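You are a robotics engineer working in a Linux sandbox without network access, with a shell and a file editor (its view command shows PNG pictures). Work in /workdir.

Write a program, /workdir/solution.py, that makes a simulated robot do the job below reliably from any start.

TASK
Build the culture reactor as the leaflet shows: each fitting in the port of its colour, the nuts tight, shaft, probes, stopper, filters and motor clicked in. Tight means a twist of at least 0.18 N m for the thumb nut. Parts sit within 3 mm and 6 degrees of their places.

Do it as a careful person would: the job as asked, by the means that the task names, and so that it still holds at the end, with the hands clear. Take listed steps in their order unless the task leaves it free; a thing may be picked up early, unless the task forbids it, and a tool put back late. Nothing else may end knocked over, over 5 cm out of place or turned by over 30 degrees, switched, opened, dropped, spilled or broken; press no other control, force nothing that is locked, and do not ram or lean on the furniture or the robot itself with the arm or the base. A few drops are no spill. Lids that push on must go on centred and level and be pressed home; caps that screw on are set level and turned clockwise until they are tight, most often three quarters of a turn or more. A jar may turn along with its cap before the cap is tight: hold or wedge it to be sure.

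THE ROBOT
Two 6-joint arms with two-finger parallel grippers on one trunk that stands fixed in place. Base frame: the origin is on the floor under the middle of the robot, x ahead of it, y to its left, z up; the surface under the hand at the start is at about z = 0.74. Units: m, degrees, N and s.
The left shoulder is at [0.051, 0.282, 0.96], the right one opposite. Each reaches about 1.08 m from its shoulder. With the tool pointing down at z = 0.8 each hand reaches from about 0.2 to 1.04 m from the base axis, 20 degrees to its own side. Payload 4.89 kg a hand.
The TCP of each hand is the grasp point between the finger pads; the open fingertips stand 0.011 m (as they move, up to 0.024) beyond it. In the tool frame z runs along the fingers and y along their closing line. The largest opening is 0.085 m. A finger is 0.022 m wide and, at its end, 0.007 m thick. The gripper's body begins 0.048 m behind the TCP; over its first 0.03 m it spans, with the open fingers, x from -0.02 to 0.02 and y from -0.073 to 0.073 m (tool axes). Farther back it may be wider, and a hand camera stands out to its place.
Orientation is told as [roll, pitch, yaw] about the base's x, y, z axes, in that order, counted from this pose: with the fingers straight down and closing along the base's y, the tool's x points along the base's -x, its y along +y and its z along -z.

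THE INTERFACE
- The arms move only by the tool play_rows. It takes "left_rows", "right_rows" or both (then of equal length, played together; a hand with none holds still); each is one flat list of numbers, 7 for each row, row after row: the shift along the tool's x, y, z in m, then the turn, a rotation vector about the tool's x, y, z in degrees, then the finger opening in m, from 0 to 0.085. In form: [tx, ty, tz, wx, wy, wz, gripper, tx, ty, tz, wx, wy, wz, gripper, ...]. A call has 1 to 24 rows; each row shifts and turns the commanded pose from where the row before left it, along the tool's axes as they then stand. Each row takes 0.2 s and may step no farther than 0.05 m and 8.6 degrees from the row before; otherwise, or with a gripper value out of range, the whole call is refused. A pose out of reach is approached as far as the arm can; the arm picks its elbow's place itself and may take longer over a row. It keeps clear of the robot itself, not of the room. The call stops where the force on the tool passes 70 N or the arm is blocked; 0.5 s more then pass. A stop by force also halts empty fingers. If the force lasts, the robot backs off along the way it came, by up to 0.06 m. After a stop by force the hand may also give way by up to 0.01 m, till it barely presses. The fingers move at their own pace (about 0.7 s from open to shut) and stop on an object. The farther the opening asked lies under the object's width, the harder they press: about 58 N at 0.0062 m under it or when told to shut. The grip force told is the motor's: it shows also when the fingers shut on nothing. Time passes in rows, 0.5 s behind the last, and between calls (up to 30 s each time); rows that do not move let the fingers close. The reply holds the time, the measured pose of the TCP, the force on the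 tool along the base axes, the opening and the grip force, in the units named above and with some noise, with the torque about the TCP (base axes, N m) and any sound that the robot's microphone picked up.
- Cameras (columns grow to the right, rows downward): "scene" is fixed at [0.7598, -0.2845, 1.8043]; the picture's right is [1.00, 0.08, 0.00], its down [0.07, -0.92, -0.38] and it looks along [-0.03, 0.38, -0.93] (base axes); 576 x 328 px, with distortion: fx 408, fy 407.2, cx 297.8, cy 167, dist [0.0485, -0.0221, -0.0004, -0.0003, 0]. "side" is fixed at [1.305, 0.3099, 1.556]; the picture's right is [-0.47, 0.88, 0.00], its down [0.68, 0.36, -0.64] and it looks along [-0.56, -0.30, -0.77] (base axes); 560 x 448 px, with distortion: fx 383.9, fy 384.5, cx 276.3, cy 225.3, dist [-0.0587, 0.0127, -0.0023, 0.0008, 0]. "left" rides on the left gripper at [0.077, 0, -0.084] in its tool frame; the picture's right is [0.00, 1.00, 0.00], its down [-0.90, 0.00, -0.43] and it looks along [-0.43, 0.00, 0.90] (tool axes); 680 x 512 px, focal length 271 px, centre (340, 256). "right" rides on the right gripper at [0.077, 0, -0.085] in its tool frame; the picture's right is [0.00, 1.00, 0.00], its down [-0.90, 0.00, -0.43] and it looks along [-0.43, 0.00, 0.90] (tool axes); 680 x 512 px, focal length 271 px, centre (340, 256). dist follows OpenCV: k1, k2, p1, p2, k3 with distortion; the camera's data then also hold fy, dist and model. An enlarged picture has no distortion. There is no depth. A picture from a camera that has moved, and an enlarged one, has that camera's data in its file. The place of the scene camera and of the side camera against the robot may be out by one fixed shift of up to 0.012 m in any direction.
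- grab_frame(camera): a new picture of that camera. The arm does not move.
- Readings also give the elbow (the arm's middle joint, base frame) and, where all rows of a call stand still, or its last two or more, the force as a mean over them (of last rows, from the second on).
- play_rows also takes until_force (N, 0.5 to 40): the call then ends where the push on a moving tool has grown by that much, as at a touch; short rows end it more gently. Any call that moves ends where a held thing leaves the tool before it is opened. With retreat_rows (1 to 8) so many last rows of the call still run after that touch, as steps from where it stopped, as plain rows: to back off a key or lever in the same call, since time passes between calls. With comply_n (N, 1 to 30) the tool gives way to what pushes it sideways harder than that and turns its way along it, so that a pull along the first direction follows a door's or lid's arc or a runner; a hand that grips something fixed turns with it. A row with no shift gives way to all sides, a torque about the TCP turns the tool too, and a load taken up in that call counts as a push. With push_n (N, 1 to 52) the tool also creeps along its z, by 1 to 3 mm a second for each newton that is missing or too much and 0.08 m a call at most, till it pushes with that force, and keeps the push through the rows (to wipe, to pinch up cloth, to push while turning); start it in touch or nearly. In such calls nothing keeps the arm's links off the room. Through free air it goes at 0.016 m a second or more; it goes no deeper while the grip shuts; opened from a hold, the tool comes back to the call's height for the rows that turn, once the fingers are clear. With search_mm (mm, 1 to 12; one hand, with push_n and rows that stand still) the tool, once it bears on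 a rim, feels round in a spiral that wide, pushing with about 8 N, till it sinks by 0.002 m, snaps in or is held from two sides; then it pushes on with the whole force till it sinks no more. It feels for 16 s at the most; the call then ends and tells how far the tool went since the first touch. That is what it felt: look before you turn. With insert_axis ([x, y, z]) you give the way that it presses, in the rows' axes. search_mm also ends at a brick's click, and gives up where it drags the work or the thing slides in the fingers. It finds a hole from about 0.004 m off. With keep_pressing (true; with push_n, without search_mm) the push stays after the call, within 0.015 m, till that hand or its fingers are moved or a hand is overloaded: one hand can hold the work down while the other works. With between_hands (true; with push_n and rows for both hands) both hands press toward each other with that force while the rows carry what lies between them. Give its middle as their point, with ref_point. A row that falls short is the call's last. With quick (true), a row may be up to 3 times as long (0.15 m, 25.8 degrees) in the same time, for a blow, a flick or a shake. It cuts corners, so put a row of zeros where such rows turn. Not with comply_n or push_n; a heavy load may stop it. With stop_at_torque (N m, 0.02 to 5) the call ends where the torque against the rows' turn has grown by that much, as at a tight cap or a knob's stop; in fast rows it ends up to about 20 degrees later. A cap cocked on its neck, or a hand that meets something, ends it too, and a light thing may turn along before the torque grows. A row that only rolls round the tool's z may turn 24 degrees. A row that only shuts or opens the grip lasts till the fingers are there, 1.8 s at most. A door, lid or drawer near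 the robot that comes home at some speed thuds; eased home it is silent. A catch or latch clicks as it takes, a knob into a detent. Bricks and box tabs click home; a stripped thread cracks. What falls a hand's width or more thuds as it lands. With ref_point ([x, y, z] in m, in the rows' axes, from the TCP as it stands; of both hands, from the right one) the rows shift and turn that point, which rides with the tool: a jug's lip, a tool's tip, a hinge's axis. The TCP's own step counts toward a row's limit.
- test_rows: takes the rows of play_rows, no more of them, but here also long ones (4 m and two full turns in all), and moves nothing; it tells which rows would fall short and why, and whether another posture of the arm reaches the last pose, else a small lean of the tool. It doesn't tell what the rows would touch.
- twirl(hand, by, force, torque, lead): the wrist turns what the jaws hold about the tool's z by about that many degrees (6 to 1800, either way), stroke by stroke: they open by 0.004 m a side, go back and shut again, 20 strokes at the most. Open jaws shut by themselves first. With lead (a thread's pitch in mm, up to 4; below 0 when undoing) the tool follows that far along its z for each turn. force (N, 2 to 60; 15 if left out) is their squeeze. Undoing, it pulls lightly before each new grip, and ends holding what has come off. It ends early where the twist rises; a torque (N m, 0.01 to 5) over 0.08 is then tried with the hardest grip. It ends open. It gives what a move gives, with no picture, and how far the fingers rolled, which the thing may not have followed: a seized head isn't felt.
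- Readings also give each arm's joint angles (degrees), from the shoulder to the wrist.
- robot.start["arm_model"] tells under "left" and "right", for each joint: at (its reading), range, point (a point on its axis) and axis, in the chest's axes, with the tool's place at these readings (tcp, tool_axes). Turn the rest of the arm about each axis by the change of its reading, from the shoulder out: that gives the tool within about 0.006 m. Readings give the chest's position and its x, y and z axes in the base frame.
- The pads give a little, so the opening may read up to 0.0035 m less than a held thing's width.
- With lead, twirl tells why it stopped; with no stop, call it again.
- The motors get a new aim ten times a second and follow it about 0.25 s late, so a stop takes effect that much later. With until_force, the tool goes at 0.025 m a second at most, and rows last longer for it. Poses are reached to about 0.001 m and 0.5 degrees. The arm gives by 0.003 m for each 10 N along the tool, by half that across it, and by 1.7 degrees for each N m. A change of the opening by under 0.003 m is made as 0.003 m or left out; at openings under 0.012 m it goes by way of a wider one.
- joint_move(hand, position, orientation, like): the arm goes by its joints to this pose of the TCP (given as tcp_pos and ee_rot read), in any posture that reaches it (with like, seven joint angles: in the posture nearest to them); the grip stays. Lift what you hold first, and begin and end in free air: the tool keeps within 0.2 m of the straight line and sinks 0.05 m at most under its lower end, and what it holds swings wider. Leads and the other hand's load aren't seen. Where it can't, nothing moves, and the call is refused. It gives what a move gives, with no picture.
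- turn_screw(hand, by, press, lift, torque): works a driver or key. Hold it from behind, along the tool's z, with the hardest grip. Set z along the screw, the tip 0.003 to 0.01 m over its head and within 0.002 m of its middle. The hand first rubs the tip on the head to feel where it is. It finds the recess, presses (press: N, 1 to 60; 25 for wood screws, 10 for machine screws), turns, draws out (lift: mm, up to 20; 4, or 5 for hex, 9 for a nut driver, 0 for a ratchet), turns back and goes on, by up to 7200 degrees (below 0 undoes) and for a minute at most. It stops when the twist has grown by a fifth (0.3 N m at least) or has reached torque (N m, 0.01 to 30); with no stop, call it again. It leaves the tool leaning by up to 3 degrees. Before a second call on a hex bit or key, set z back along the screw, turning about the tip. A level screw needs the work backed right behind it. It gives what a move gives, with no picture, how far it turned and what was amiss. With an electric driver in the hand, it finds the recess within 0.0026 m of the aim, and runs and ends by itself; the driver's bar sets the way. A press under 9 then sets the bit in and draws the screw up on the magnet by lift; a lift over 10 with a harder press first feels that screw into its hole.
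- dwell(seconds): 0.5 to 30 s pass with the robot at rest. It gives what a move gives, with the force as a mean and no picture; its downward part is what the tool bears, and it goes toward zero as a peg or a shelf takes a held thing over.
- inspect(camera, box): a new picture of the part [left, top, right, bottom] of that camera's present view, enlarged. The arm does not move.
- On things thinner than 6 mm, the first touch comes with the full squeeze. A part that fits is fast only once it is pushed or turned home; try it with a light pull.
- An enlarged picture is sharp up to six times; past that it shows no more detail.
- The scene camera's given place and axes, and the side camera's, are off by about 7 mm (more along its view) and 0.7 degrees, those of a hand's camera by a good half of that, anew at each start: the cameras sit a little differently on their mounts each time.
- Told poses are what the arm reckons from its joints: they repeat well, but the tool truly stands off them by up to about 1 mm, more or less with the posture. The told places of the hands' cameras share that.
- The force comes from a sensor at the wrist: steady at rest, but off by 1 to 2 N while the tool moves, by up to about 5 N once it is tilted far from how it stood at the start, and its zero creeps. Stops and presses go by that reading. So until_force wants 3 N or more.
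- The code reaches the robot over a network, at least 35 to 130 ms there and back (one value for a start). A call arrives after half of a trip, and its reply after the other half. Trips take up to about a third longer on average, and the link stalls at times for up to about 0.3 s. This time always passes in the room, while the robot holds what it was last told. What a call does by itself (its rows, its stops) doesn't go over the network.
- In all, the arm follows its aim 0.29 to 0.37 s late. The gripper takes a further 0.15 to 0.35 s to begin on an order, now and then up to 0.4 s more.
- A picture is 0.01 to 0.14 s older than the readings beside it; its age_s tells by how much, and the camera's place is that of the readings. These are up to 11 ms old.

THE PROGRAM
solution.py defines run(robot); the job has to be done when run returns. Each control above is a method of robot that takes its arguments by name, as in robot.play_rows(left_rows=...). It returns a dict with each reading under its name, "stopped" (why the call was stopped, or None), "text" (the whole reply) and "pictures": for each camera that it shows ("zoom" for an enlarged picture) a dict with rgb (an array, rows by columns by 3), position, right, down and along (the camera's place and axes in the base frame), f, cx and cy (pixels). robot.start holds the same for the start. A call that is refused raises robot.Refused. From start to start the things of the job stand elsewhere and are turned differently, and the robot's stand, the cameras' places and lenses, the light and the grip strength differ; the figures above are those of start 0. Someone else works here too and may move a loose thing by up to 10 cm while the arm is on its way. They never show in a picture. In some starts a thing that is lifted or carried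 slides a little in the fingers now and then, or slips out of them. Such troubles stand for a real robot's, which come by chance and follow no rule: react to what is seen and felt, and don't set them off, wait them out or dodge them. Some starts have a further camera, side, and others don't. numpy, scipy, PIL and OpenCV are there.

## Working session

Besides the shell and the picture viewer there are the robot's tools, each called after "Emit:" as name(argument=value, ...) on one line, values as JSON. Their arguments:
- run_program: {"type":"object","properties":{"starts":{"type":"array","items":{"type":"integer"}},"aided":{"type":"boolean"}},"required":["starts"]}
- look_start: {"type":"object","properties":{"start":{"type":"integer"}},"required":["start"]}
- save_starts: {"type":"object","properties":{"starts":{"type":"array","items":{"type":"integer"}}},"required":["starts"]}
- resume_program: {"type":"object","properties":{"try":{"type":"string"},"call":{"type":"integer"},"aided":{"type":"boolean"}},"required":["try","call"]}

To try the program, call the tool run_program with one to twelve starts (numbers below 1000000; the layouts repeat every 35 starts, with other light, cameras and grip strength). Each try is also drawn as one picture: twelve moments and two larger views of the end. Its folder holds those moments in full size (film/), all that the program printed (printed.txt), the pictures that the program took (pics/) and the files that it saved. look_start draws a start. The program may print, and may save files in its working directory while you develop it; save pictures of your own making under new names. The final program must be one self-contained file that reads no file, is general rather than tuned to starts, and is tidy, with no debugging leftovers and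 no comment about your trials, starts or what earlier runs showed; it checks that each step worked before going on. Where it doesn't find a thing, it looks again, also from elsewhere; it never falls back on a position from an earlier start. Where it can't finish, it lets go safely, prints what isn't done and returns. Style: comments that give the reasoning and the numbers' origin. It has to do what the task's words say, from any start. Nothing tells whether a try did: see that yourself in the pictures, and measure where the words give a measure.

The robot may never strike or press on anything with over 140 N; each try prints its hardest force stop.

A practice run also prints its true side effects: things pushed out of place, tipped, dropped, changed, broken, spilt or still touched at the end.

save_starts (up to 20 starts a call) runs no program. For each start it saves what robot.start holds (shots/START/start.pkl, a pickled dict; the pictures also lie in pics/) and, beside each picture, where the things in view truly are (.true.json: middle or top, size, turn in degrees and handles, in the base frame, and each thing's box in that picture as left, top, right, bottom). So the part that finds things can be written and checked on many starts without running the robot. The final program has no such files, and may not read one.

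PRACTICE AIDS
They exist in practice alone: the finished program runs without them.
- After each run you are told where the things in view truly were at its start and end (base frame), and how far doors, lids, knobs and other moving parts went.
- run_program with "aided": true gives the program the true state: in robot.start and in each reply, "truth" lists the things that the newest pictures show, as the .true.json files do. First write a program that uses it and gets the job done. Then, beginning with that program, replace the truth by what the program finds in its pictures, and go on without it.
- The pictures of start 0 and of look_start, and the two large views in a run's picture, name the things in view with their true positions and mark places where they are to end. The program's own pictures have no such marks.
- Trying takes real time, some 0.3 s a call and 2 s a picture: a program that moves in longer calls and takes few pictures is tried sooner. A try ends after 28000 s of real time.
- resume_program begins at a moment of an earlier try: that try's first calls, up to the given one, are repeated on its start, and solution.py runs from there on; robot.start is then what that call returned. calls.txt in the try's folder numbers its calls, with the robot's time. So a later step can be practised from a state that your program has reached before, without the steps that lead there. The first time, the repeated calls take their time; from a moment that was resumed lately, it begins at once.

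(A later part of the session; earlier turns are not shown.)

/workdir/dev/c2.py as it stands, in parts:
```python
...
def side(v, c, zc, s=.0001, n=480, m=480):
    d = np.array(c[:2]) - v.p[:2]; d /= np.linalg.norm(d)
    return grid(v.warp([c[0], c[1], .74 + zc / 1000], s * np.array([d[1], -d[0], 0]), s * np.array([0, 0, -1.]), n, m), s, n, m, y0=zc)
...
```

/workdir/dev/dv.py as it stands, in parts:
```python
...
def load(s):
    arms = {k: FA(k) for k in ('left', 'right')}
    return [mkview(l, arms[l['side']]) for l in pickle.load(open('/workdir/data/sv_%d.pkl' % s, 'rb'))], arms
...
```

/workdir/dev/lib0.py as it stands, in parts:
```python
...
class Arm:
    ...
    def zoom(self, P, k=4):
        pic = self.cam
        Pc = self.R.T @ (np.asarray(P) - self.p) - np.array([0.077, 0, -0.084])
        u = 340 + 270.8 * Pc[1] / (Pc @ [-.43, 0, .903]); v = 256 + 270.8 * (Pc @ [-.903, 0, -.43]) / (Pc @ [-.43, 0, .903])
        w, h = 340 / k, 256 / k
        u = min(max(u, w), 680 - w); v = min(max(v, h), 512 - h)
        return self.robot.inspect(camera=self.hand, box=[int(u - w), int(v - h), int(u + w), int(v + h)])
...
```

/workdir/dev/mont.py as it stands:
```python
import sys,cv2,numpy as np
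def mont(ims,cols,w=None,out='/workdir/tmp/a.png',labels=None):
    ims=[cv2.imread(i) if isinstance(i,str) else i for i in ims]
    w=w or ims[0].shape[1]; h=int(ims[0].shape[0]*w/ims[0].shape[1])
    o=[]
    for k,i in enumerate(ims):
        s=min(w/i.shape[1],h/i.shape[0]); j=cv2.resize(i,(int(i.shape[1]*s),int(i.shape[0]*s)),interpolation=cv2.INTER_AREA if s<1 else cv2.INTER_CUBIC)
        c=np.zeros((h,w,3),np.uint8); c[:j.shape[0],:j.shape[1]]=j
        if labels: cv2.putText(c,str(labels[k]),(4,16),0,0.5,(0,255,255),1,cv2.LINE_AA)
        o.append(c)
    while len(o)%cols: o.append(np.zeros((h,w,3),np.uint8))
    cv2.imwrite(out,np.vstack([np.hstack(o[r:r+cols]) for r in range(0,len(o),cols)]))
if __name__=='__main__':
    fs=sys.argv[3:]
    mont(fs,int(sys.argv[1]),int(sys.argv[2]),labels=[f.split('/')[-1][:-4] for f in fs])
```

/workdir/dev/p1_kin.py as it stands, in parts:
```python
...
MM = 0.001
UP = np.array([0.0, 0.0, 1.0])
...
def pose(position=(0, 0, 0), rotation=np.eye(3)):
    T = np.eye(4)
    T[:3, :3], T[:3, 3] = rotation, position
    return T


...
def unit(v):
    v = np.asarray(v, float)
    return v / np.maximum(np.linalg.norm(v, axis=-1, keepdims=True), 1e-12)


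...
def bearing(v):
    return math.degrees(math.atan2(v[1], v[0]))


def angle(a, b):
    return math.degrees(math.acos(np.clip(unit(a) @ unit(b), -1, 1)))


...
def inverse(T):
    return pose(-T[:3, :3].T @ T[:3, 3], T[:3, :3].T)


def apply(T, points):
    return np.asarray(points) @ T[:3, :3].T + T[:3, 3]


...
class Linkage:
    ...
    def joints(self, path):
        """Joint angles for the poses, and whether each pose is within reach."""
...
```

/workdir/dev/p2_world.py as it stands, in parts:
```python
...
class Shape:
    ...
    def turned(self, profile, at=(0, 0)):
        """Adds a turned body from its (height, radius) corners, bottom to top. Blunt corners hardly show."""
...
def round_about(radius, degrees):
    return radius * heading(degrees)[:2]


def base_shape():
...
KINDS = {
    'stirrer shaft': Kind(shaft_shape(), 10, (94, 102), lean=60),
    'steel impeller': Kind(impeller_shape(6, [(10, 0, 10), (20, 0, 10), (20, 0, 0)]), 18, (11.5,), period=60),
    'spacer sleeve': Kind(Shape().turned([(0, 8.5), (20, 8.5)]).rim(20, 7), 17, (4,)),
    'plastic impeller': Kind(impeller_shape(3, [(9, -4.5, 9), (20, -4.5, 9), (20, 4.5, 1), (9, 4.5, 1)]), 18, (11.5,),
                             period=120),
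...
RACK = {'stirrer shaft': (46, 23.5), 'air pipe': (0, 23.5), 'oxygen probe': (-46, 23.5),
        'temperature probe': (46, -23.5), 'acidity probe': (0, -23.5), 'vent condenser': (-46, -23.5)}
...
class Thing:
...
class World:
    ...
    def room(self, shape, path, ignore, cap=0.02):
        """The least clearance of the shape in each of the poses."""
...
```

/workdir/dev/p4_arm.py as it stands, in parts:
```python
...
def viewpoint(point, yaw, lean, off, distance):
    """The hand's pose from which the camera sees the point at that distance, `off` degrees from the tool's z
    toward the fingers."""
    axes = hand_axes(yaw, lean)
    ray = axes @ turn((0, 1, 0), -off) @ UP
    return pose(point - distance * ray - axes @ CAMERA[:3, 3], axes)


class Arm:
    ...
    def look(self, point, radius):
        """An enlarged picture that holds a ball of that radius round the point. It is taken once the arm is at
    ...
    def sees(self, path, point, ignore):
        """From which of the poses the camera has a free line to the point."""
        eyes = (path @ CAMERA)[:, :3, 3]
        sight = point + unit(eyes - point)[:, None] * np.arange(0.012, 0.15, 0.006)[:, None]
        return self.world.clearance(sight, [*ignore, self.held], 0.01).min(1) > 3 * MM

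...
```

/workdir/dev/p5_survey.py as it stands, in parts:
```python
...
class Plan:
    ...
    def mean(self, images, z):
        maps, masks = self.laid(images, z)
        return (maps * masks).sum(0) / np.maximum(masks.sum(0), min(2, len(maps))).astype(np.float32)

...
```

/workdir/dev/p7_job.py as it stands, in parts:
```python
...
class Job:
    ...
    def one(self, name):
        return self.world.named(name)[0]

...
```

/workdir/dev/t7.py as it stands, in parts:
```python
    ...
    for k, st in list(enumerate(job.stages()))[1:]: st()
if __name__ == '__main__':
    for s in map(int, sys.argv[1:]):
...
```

```bash
cd /workdir; ls log; grep -vE "stroke|  down (..|...)\.0 |stop \[" log/016_start26/log.txt | cut -c1-170 | tail -90
```

```text
013_start26
013_start9
014_start26
016_start26
265/451s == stage 8 thumb nut cpu 0
269/458s fit thumb nut [733.3, 267.2, 748.9] tilt 0.0 agree 0.65 #1 true-seen [-0.3, 0.8, 0.1] tilt 0
269/458s relocate thumb nut left [660.0, 295.0] lean 12
273/465s fit thumb nut [733.4, 267.3, 748.9] tilt 0.0 agree 0.73 #2 true-seen [-0.4, 0.7, 0.1] tilt 0
276/470s grip 25.6 ([-0.3, 0.3, 0.4], [-0.1, -0.1, 0.2]) [ 0.  -0.2  0.1]
280/473s hold 0.73 ([-0.1, 0.2, -0.6], [0.2, 0.1, 0.0]) slid 0.78 ([0.8, -1.2, -1.7], [-0.7, -0.5, -0.0]) #3 true-seen [-0.0, 0.1, 1.0] tilt 0
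282/476s   down 3.0 ([-0.0, -0.2, 2.5], [-0.2, -0.0, 0.0]) [ 0.1 -0.1  0.2] None 
283/477s   down -2.5 ([-0.0, -0.2, -0.7], [-0.3, -0.1, 0.0]) [-0.2 -0.4  3.7] None 
288/482s fit thumb nut [660.4, 294.7, 749.0] tilt 0.0 agree 0.67 #4 true-seen [-0.4, 0.3, 0.0] tilt 0
288/482s pick thumb nut lean 0 [0.0, 0.0, 29.0]
291/484s fit thumb nut [660.3, 294.6, 748.4] tilt 0.0 agree 0.71 #5 true-seen [-0.3, 0.4, 0.6] tilt 0
294/489s grip 25.6 ([-0.4, 0.4, 0.1], [-0.1, -0.1, 0.2]) [-0.1 -0.2  0.2]
299/495s hold 0.74 ([0.4, -0.6, -0.5], [-0.5, -0.2, 0.0]) slid 0.76 ([0.7, -1.6, -1.4], [-1.6, -0.5, 0.1]) #6 true-seen [-0.8, 0.7, 1.5] tilt 1
301/496s sight base ([0.7, -0.9, 0.0], [0.0, 0.0, 0.2]) agree 0.70 #7 true-seen [-0.1, 1.0, 0.5] tilt 0
304/500s   down 3.5 ([-0.2, 0.0, 5.0], [0.0, 0.1, 0.1]) [-0.2 -0.2  0.7] stopped in row 1 (left hand): the force on the tool changed by as much as was asked; the commande
337/605s   twirl [-0.02  0.01 -0.02] the twist at the wrist rose to the torque asked for
341/608s confirm thumb nut [-0.3, 0.3, -1.0] agree 0.79 #8 true-seen [-0.3, 0.9, 1.4] tilt 0
341/608s == stage 9 thumb nut cpu 5
344/612s fit thumb nut [763.4, 382.0, 748.9] tilt 0.0 agree 0.62 #9 true-seen [-0.4, 0.0, 0.1] tilt 0
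344/612s pick thumb nut lean 0 [0.0, 0.0, 29.0]
347/614s fit thumb nut [763.4, 382.0, 749.0] tilt 0.0 agree 0.73 #10 true-seen [-0.4, 0.0, -0.0] tilt 0
350/619s grip 25.3 ([-0.2, 0.0, 0.2], [-0.0, 0.2, 0.1]) [-0.1 -0.1 -0.1]
355/625s hold 0.81 ([0.1, -0.6, -0.6], [-0.5, -0.2, 0.0]) slid 0.83 ([-0.3, -1.6, -1.7], [-1.5, 0.2, 0.0]) #11 true-seen [0.0, 0.7, 1.2] tilt 0
357/626s sight base ([-0.7, -0.6, 0.0], [0.0, 0.0, -0.0]) agree 0.49 #12 true-seen [0.6, 1.6, 0.5] tilt 0
360/630s   down 3.5 ([0.2, 0.4, 14.0], [-0.1, 0.1, -0.1]) [-0.3 -0.4  0.3] stopped in row 1 (left hand): the force on the tool changed by as much as was asked; the comman
361/636s   SEARCH ([0.2, 0.9, 5.3], [-0.1, -0.4, -0.1]) [ 0.6 -0.7  0. ] stopped in row 8 (left hand): it sank and bears again, or is held from two sides; the commanded p
394/743s   twirl [ 0.03 -0.03 -0.04] the twist at the wrist rose to the torque asked for
398/746s confirm thumb nut [0.5, 0.4, -1.3] agree 0.81 #13 true-seen [0.1, 1.8, 1.7] tilt 0
398/746s == stage 10 drive coupling cpu 6
402/752s fit drive coupling [729.2, -158.2, 748.8] tilt 0.0 agree 0.64 #14 true-seen [-1.2, 0.2, 0.2] tilt 0
402/752s pick drive coupling lean 0 [0.0, 0.0, 28.8]
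406/759s fit drive coupling [729.0, -158.1, 748.3] tilt 0.0 agree 0.79 #15 true-seen [-1.0, 0.1, 0.7] tilt 0
409/764s grip 19.5 ([-0.1, 0.2, 0.3], [-0.1, -0.1, 0.2]) [-0.6 -0.3  0.2]
414/770s hold 0.84 ([0.1, -0.3, 0.4], [0.1, -0.2, 0.0]) slid 0.84 ([0.0, -0.4, 0.5], [0.1, -0.2, 0.0]) #16 true-seen [-0.3, -0.1, -0.1] tilt 0
416/772s sight stirrer shaft ([0.7, 1.8, 0.0], [0.0, 0.0, 0.0]) agree 0.84 #17 true-seen [0.2, -0.2, 1.4] tilt 0
419/776s   down -2.5 ([0.0, 0.1, 0.5], [-0.4, 0.1, -0.2]) [-0.2 -0.8  0.8] stopped in row 1 (left hand): the force on the tool changed by as much as was asked; the comman
423/780s confirm drive coupling [0.2, 0.0, 0.8] agree 0.87 #18 true-seen [-0.1, -0.2, 0.2] tilt 0
423/780s == stage 11 blanking stopper cpu 7
427/785s fit blanking stopper [572.5, 142.7, 748.5] tilt 90.0 agree 0.71 #19 true-seen [0.5, 0.3, 0.5] tilt 90
427/785s pick blanking stopper lean 38 [-20.5, 5.5, 39.0]
430/789s fit blanking stopper [572.4, 142.3, 750.3] tilt 90.0 agree 0.71 #20 true-seen [0.6, 0.7, -1.3] tilt 90
433/794s grip 17.6 ([0.1, -0.2, 0.1], [-0.2, 0.0, 0.0]) [ 0.  -1.8 -0.7]
439/804s hold 0.61 ([0.3, 0.6, -0.0], [1.5, 0.8, -1.9]) slid 0.61 ([0.5, 0.7, -0.0], [1.6, 0.7, -2.0]) #21 true-seen [-0.2, 0.5, -0.5] tilt 2
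441/805s sight head plate ([-0.4, 0.7, 0.0], [0.0, 0.0, -0.1]) agree 0.53 #22 true-seen [0.4, 1.1, 0.5] tilt 0
444/810s   down -2.5 ([0.5, -0.1, 3.8], [-0.1, -0.3, 0.0]) [-1.1  0.2  2.4] stopped in row 1 (left hand): the force on the tool changed by as much as was asked; the comma
450/818s   touch ([-0.5, 0.0, 3.5], [0.1, 0.3, -0.0]) [-0.4 -0.7  1.7] 
451/820s   press 20 ([-0.1, 0.0, 2.2], [0.1, -0.0, -0.0]) [-3.6  0.4 18.7] None heard: snap
454/823s confirm blanking stopper [0.2, -0.1, 5.0] agree 0.54 #23 true-seen [1.2, 1.3, -2.5] tilt 0
454/823s == stage 12 temperature probe cpu 9
457/826s fit temperature probe [758.5, -109.3, 794.4] tilt 0.4 agree 0.60 #24 true-seen [-2.5, -1.7, -0.4] tilt 0
457/826s pick temperature probe lean 0 [-0.0, 0.0, 98.4]
460/829s fit temperature probe [758.1, -109.7, 795.1] tilt 0.2 agree 0.52 #25 true-seen [-2.1, -1.3, -1.1] tilt 0
463/834s grip 17.9 ([0.4, -0.2, -1.9], [-0.2, -0.2, 0.2]) [-0.9 -0.4  0.1]
469/842s hold 0.55 ([-1.1, -1.6, 0.3], [-1.0, 1.0, -0.1]) slid 0.68 ([-0.9, -1.1, -4.0], [-0.5, 0.5, -0.0]) #26 true-seen [-0.8, -1.8, -1.3] tilt 1
471/843s sight head plate ([0.6, 0.8, 0.0], [0.0, 0.0, 0.0]) agree 0.72 #27 true-seen [-0.2, 0.3, 0.5] tilt 0
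474/849s   down -2.5 ([0.3, 1.3, -1.3], [-0.2, -0.1, 0.0]) [-0.9  1.4  0.8] stopped in row 2 (left hand): the force on the tool changed by as much as was asked; the comma
475/851s   push [-3.   7.3 27.6] None heard: snap
480/858s confirm temperature probe [0.0, -0.1, -1.6] agree 0.82 #28 true-seen [-0.3, 0.5, 2.1] tilt 0
480/858s == stage 13 oxygen probe cpu 9
483/861s fit oxygen probe [855.6, -73.5, 799.0] tilt 2.7 agree 0.77 #29 true-seen [-2.6, -0.5, 0.0] tilt 0
483/861s pick oxygen probe lean 22 [-3.6, -3.0, 110.7]
486/865s fit oxygen probe [854.9, -73.9, 798.8] tilt 2.2 agree 0.80 #30 true-seen [-1.9, -0.1, 0.2] tilt 0
489/870s grip 17.9 ([-1.0, -0.2, -3.3], [-0.1, 0.1, 0.3]) [-1.  -0.7  0.6]
493/875s hold 0.69 ([-0.2, 0.1, -0.0], [-0.0, 0.4, 0.4]) slid 0.71 ([-1.8, -0.4, -3.0], [-0.3, 0.9, 0.8]) #31 true-seen [0.7, -0.9, 0.5] tilt 2
495/876s sight head plate ([1.0, -0.1, 0.0], [0.0, 0.0, 0.1]) agree 0.66 #32 true-seen [-1.2, 0.4, 0.5] tilt 0
498/882s   down -2.5 ([-0.5, 0.0, 1.0], [0.2, -0.2, -0.1]) [-0.2  0.8  2. ] stopped in row 2 (left hand): the force on the tool changed by as much as was asked; the comma
503/890s   touch ([0.6, -0.3, 1.5], [0.2, -0.1, -0.1]) [-0.8 -0.4  1.2] 
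504/892s   press 20 ([0.7, -0.3, 1.2], [0.0, -0.3, -0.1]) [-0.9  0.  19.9] None 
505/894s   press 35 ([0.6, 0.0, 0.3], [0.0, -0.4, -0.1]) [-5.8  0.7 36. ] None heard: snap
508/897s confirm oxygen probe [0.1, -0.1, 4.2] agree 0.80 #33 true-seen [-0.3, 0.9, -3.8] tilt 0
508/897s == stage 14 acidity probe cpu 10
511/901s fit acidity probe [784.1, -74.8, 799.1] tilt 1.1 agree 0.33 #34 true-seen [2.9, -2.2, -0.1] tilt 0
511/901s pick acidity probe lean 0 [-0.0, 0.0, 108.4]
514/903s fit acidity probe [784.2, -74.9, 799.2] tilt 1.0 agree 0.32 #35 true-seen [2.8, -2.1, -0.2] tilt 0
517/908s grip 17.6 ([0.0, -0.1, -4.0], [-0.0, -0.1, -0.3]) [-0.1  0.   0.4]
518/909s Traceback (most recent call last):
  File "/workdir/dev/devrun.py", line 39, in main
    write('== stage', k, getattr(stage, 'args', [''])[0], 'cpu %.0f' % time.process_time()); stage()
                                                                                             ~~~~~^^
  File "/workdir/dev/p7_job.py", line 232, in step
    self.fit_in(thing, seat)
    ~~~~~~~~~~~^^^^^^^^^^^^^
  File "/workdir/dev/p7_job.py", line 213, in fit_in
    spin = hand.place(seat)
  File "/workdir/dev/p6_hand.py", line 165, in place
    raise Trouble(f'the {thing.name} cannot be put in as it is held')
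p4_arm.Trouble: the acidity probe cannot be put in as it is held

518/909s end cpu 11
```

```bash
cd /workdir/log/016_start26; python ../../dev/mont.py 4 480 007.jpg 012.jpg 022.jpg 023.jpg 024.jpg 025.jpg 026.jpg 028.jpg 029.jpg 031.jpg 033.jpg 034.jpg
```

```text
(no output)
```

View /workdir/tmp/a.png

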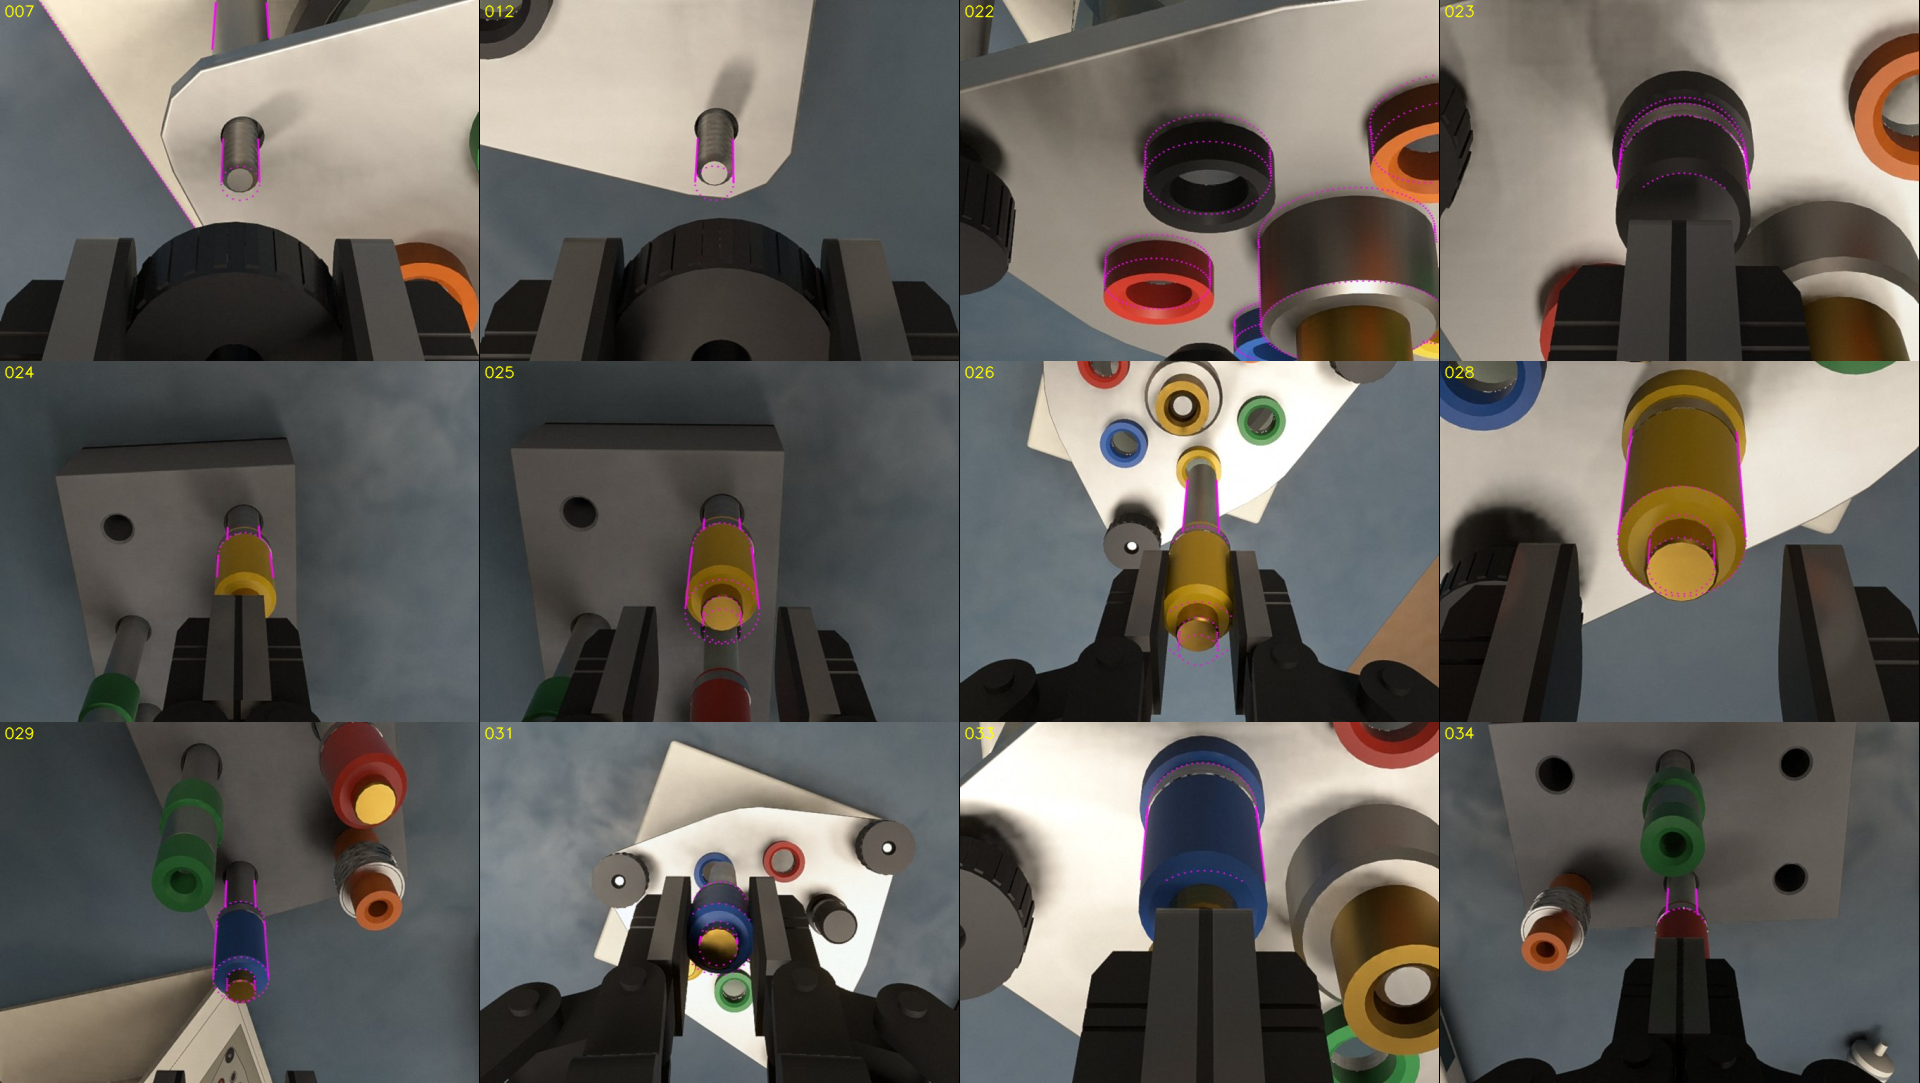

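```bash
cd /workdir; df -h . | tail -1; du -sh runs log; cat > solution.py <<'E'
import sys; sys.path.insert(0, '/workdir/dev')
import faulthandler; faulthandler.dump_traceback_later(900, exit=True)
from p7_job import *
import pickle
def run(robot):
    job, first, n = pickle.load(open('/workdir/log/013_start26/2.pkl', 'rb'))
    for h in job.hands: h.robot = robot; h.sag = np.zeros(6)
    for t in job.world.things:
        if t.name in KINDS: t.kind = KINDS[t.name]; t.shape = t.kind.shape
        if t.name == 'base': t.shape = base_shape()
    h = job.builder; base = job.one('base'); out = {}
    stud = Thing('stud', Shape().turned([(110, 3), (132, 3)]), base.T @ pose(np.array([*round_about(74, 215), 0]) * MM))
    for t in [stud] + [job.one(n) for n in (*RACK, 'spacer sleeve', 'drive coupling', 'thumb nut', 'steel impeller', 'plastic impeller')]:
        point = t.middle + (0.02 * UP if t.name in RACK else 0); best = None
        for lean, d in itertools.product((45, 35, 20), (0.13, 0.17, 0.22)):
            for yaw in range(0, 360, 15):
                T = viewpoint(point, bearing(point - h.linkage.foot) + yaw, lean, 20, d)
                if h.linkage.joints(T)[1][0] and h.room(T[None], OPEN)[0] > 0.012 and h.sees(T[None], point, [t, base] if t is stud else [t])[0]:
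                    try: h.go(T, grip=OPEN); best = T; break
                    except Trouble: pass
            if best is not None: break
        if best is None: print('none', t.name); continue
        v = h.look(point, 0.045 if t.name in RACK else 0.025)
        out[t.name] = (v.T, v.f, v.centre, v.rgb, t.T)
        pickle.dump(out, open('/workdir/tmp/side.pkl', 'wb'))
E
grep "== stage 2" log/013_start26/log.txt
```

```text
/dev/vda        252G  2.1G   80G   3% /
303M	runs
27M	log
85/152s == stage 2 stirrer shaft cpu 28
```

Emit:
resume_program(try="013_start26", call=85)

```text
start 26: the program ran to its end; ended at 212 s after 49 calls; force stops 0; side effects: none; picture: runs/017_start26/film.png
truly, at the start (base frame, m): reactor base middle [0.876, 0.104, 0.806], turned -38.0 degrees; steel impeller middle [0.649, 0.251, 0.75], turned -67.0 degrees; spacer sleeve middle [0.514, 0.029, 0.75], turned 106.0 degrees; plastic impeller middle [0.699, 0.116, 0.75], turned -26.0 degrees; drive coupling middle [0.728, -0.158, 0.749], turned -143.0 degrees; head plate middle [1.017, 0.301, 0.752], turned -179.0 degrees; air pipe middle [0.823, -0.109, 0.804], turned -132.0 degrees; vent condenser middle [0.818, -0.042, 0.787], turned -132.0 degrees; stirrer shaft middle [0.792, -0.143, 0.804], turned -132.0 degrees; thumb nut middle [0.763, 0.382, 0.749], turned -77.0 degrees; thumb nut middle [0.733, 0.268, 0.749], turned -38.0 degrees; thumb nut middle [0.71, 0.336, 0.749], turned 169.0 degrees; acidity probe middle [0.787, -0.077, 0.799], turned -132.0 degrees; oxygen probe middle [0.853, -0.074, 0.799], turned -132.0 degrees; temperature probe middle [0.756, -0.111, 0.794], turned -132.0 degrees; blanking stopper middle [0.756, 0.213, 0.749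], turned -167.0 degrees
truly, at the end (base frame, m): reactor base middle [0.825, 0.193, 0.806], turned -40.0 degrees; steel impeller middle [0.649, 0.251, 0.75], turned -67.0 degrees; spacer sleeve middle [0.514, 0.029, 0.75], turned 106.0 degrees; plastic impeller middle [0.699, 0.116, 0.75], turned -26.0 degrees; drive coupling middle [0.728, -0.158, 0.749], turned -143.0 degrees; head plate middle [1.017, 0.301, 0.752], turned -179.0 degrees; air pipe middle [0.823, -0.109, 0.804], turned -132.0 degrees; vent condenser middle [0.818, -0.042, 0.787], turned -132.0 degrees; stirrer shaft middle [0.792, -0.143, 0.804], turned -132.0 degrees; thumb nut middle [0.763, 0.382, 0.749], turned -77.0 degrees; thumb nut middle [0.733, 0.268, 0.749], turned -38.0 degrees; thumb nut middle [0.71, 0.336, 0.749], turned 169.0 degrees; acidity probe middle [0.787, -0.077, 0.799], turned -132.0 degrees; oxygen probe middle [0.853, -0.074, 0.799], turned -132.0 degrees; temperature probe middle [0.756, -0.111, 0.794], turned -132.0 degrees; blanking stopper middle [0.573, 0.143, 0.749], turned -66.0 degrees
```

```bash
cd /workdir; cat runs/017_start26/printed.txt | head -5; cat > dev/side.py <<'E'
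import sys; sys.path.insert(0,'/workdir/dev')
from p2_world import *
import pickle
D=pickle.load(open('/workdir/tmp/side.pkl','rb'))
def rect(name,z0,z1,s,w=14):
    C,f,c,rgb,T=D[name]; e=unit((T[:3,3]-C[:3,3])*(1,1,0)); side=np.cross(e,UP)
    a=np.arange(-w*s,w*s)/s; z=np.arange(z1*s,z0*s,-1)/s; A,Z=np.meshgrid(a,z)
    P=T[:3,3]+A[...,None]*MM*side+Z[...,None]*MM*UP
    q=apply(inverse(C),P); uv=(q[...,:2]/q[...,2:]*f+c).astype(np.float32)
    im=cv2.remap((255*(rgb[:,:,::-1]/255.)**.7).astype(np.uint8),uv,None,cv2.INTER_CUBIC)
    for x in range(z0,z1):
        u=int((z1-x)*s)
        if x%5==0: im[u:u+1,::4]=(0,255,255)
        if x%10==0: cv2.putText(im,str(x),(0,u),0,.4,(0,255,0))
    for x in (-10,-5,0,5,10): im[::6,int((x+w)*s)]=(0,255,255)
    print(name,'slant %.0f'%angle(C[:3,3]-T[:3,3]-(z0+z1)/2*MM*UP,UP))
    return im
def row(l): 
    h=max(i.shape[0] for i in l); return np.hstack([np.pad(i,((0,h-i.shape[0]),(0,4),(0,0))) for i in l])
if __name__=='__main__':
    top=row([rect(n,KINDS[n].length/MM.__float__().__abs__().__round__(6).__float__().__abs__().__float__() .__float__().__abs__().__float__() and int(KINDS[n].length/MM)-62,int(KINDS[n].length/MM)+8,9) for n in RACK if n in D]+[rect('stud',108,140,19,7)])
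    bot=row([rect(n,-8,28,10,w) for n,w in (('spacer sleeve',12),('drive coupling',13),('thumb nut',16),('steel impeller',23),('plastic impeller',23)) if n in D])
    W=max(top.shape[1],bot.shape[1]); cv2.imwrite('/workdir/tmp/a.png',np.vstack([np.pad(i,((0,0),(0,W-i.shape[1]),(0,0))) for i in (top,bot)]))
E
sed -i 's/KINDS\[n\].length\/MM.__float__.* and int/int/' dev/side.py; python dev/side.py
```

```text
stirrer shaft slant 68
air pipe slant 68
oxygen probe slant 65
temperature probe slant 64
acidity probe slant 66
vent condenser slant 62Traceback (most recent call last):
  File "/workdir/dev/side.py", line 21, in <module>
    top=row([rect(n,int(KINDS[n].length/MM)-62,int(KINDS[n].length/MM)+8,9) for n in RACK if n in D]+[rect('stud',108,140,19,7)])
                                                                                                      ~~~~^^^^^^^^^^^^^^^^^^^^^
  File "/workdir/dev/side.py", line 15, in rect
    for x in (-10,-5,0,5,10): im[::6,int((x+w)*s)]=(0,255,255)
                              ~~^^^^^^^^^^^^^^^^^^
IndexError: index 323 is out of bounds for axis 1 with size 266
```

View /workdir/tmp/a.png

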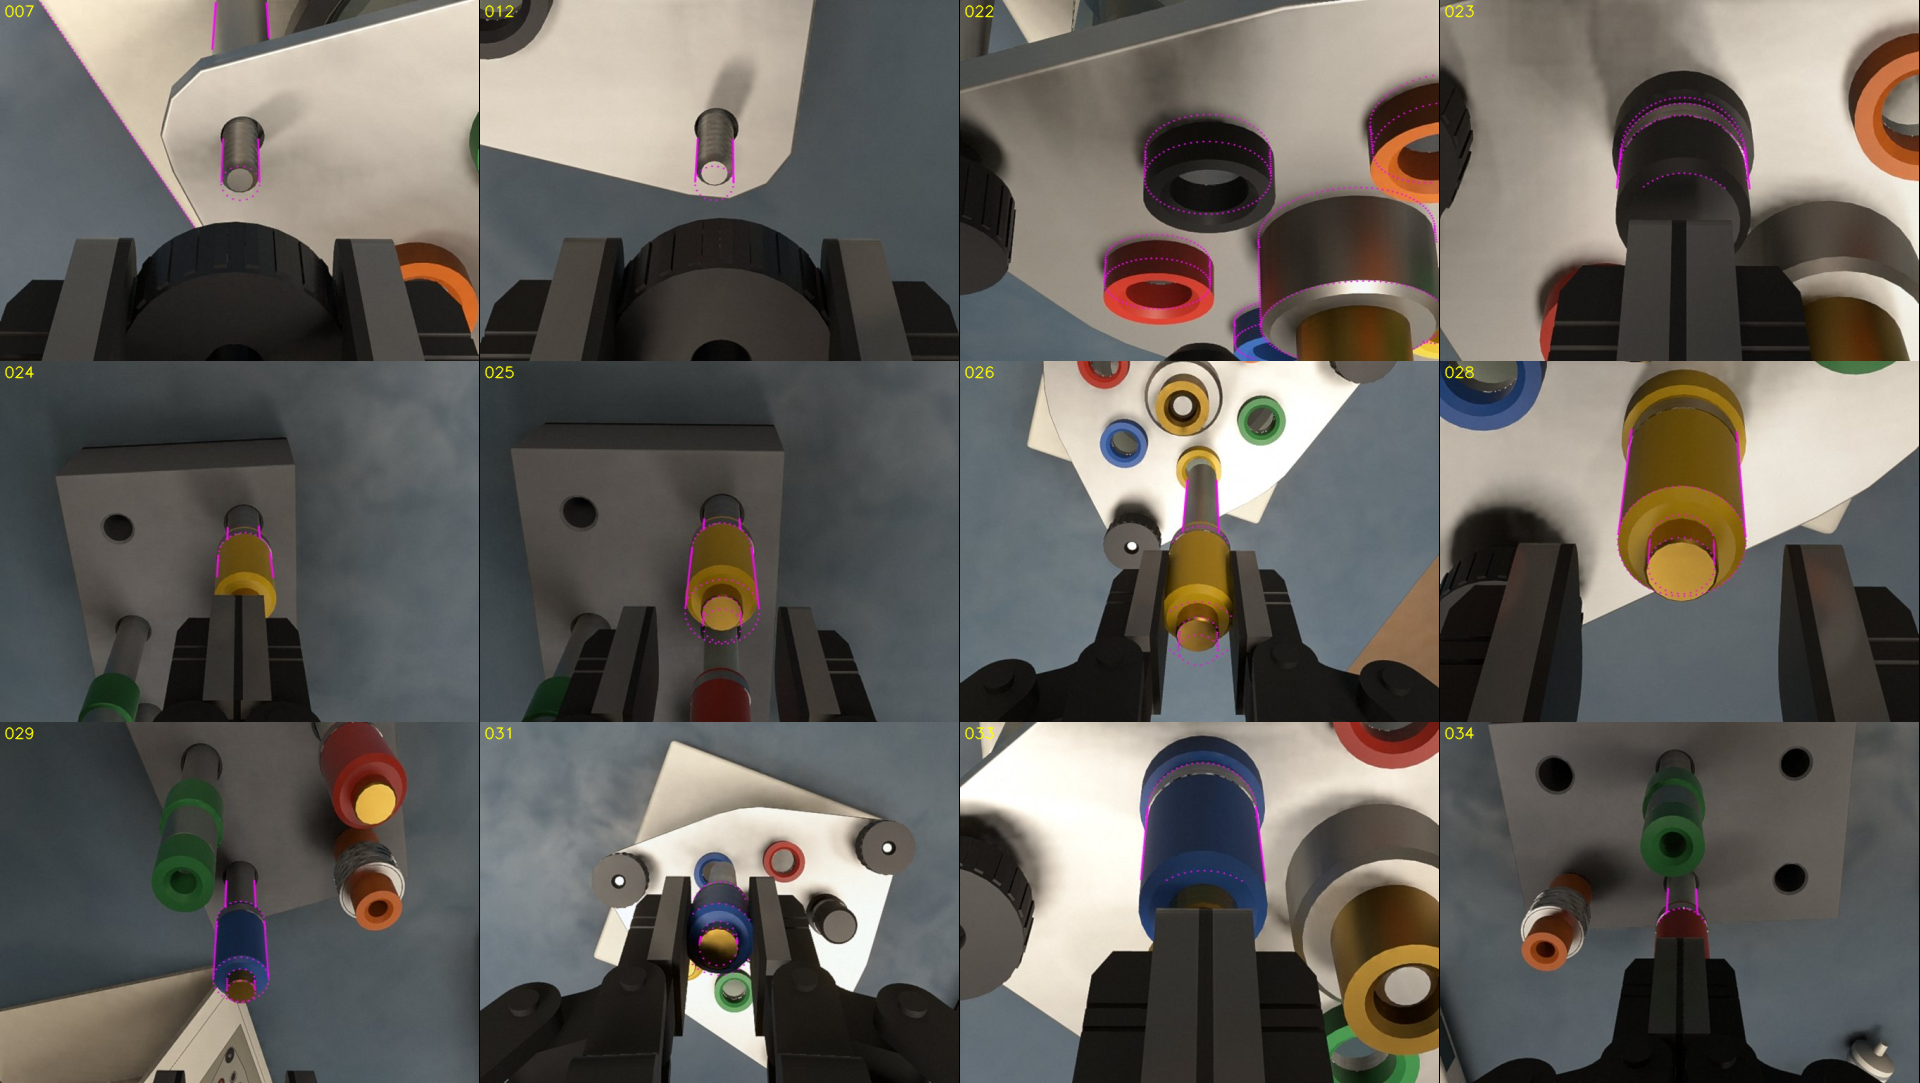

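```bash
cd /workdir; sed -i 's/for x in (-10,-5,0,5,10): im/for x in [x for x in (-10,-5,0,5,10) if abs(x)<w]: im/' dev/side.py; python dev/side.py | tail -6
```

```text
stud slant 62
spacer sleeve slant 61
drive coupling slant 63
thumb nut slant 61
steel impeller slant 61
plastic impeller slant 62
```

View /workdir/tmp/a.png

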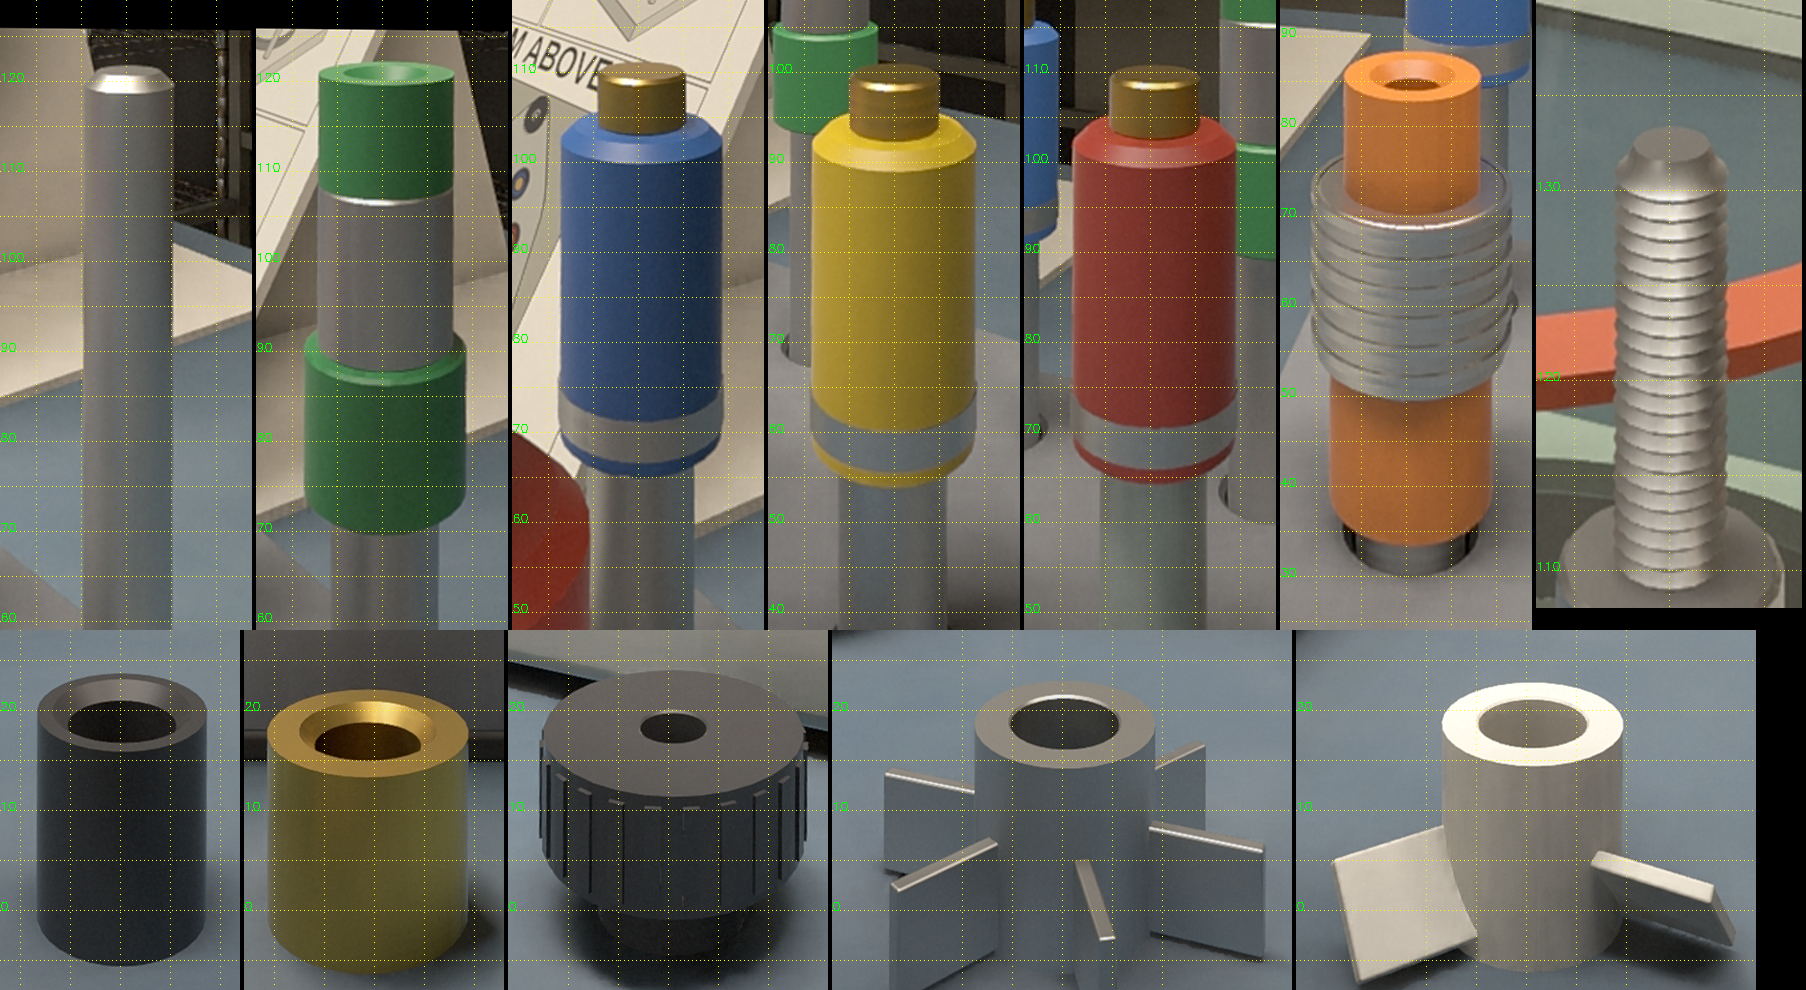

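```bash
cd /workdir; ls runs/016_start26/pics/*.png | sed -n '18,26p'; grep -c . runs/016_start26/calls.txt; python - <<'E'
import cv2,glob,numpy as np
o=cv2.imread('/workdir/log/016_start26/022.jpg').astype(int)
f=min(glob.glob('/workdir/runs/016_start26/pics/*zoom.png'),key=lambda f:np.abs(cv2.resize(cv2.imread(f),o.shape[1::-1])-o).mean()); print(f)
im=cv2.imread(f); im=(255*(im/255.)**.7).astype(np.uint8)
cv2.imwrite('/workdir/tmp/a.png',cv2.resize(im[90:,150:],None,fx=2,fy=2,interpolation=cv2.INTER_CUBIC))
E
```

```text
runs/016_start26/pics/466_zoom.png
runs/016_start26/pics/473_zoom.png
runs/016_start26/pics/477_zoom.png
runs/016_start26/pics/481_zoom.png
runs/016_start26/pics/490_zoom.png
runs/016_start26/pics/492_zoom.png
runs/016_start26/pics/505_zoom.png
runs/016_start26/pics/508_zoom.png
runs/016_start26/pics/511_zoom.png
518
/workdir/runs/016_start26/pics/492_zoom.png
```

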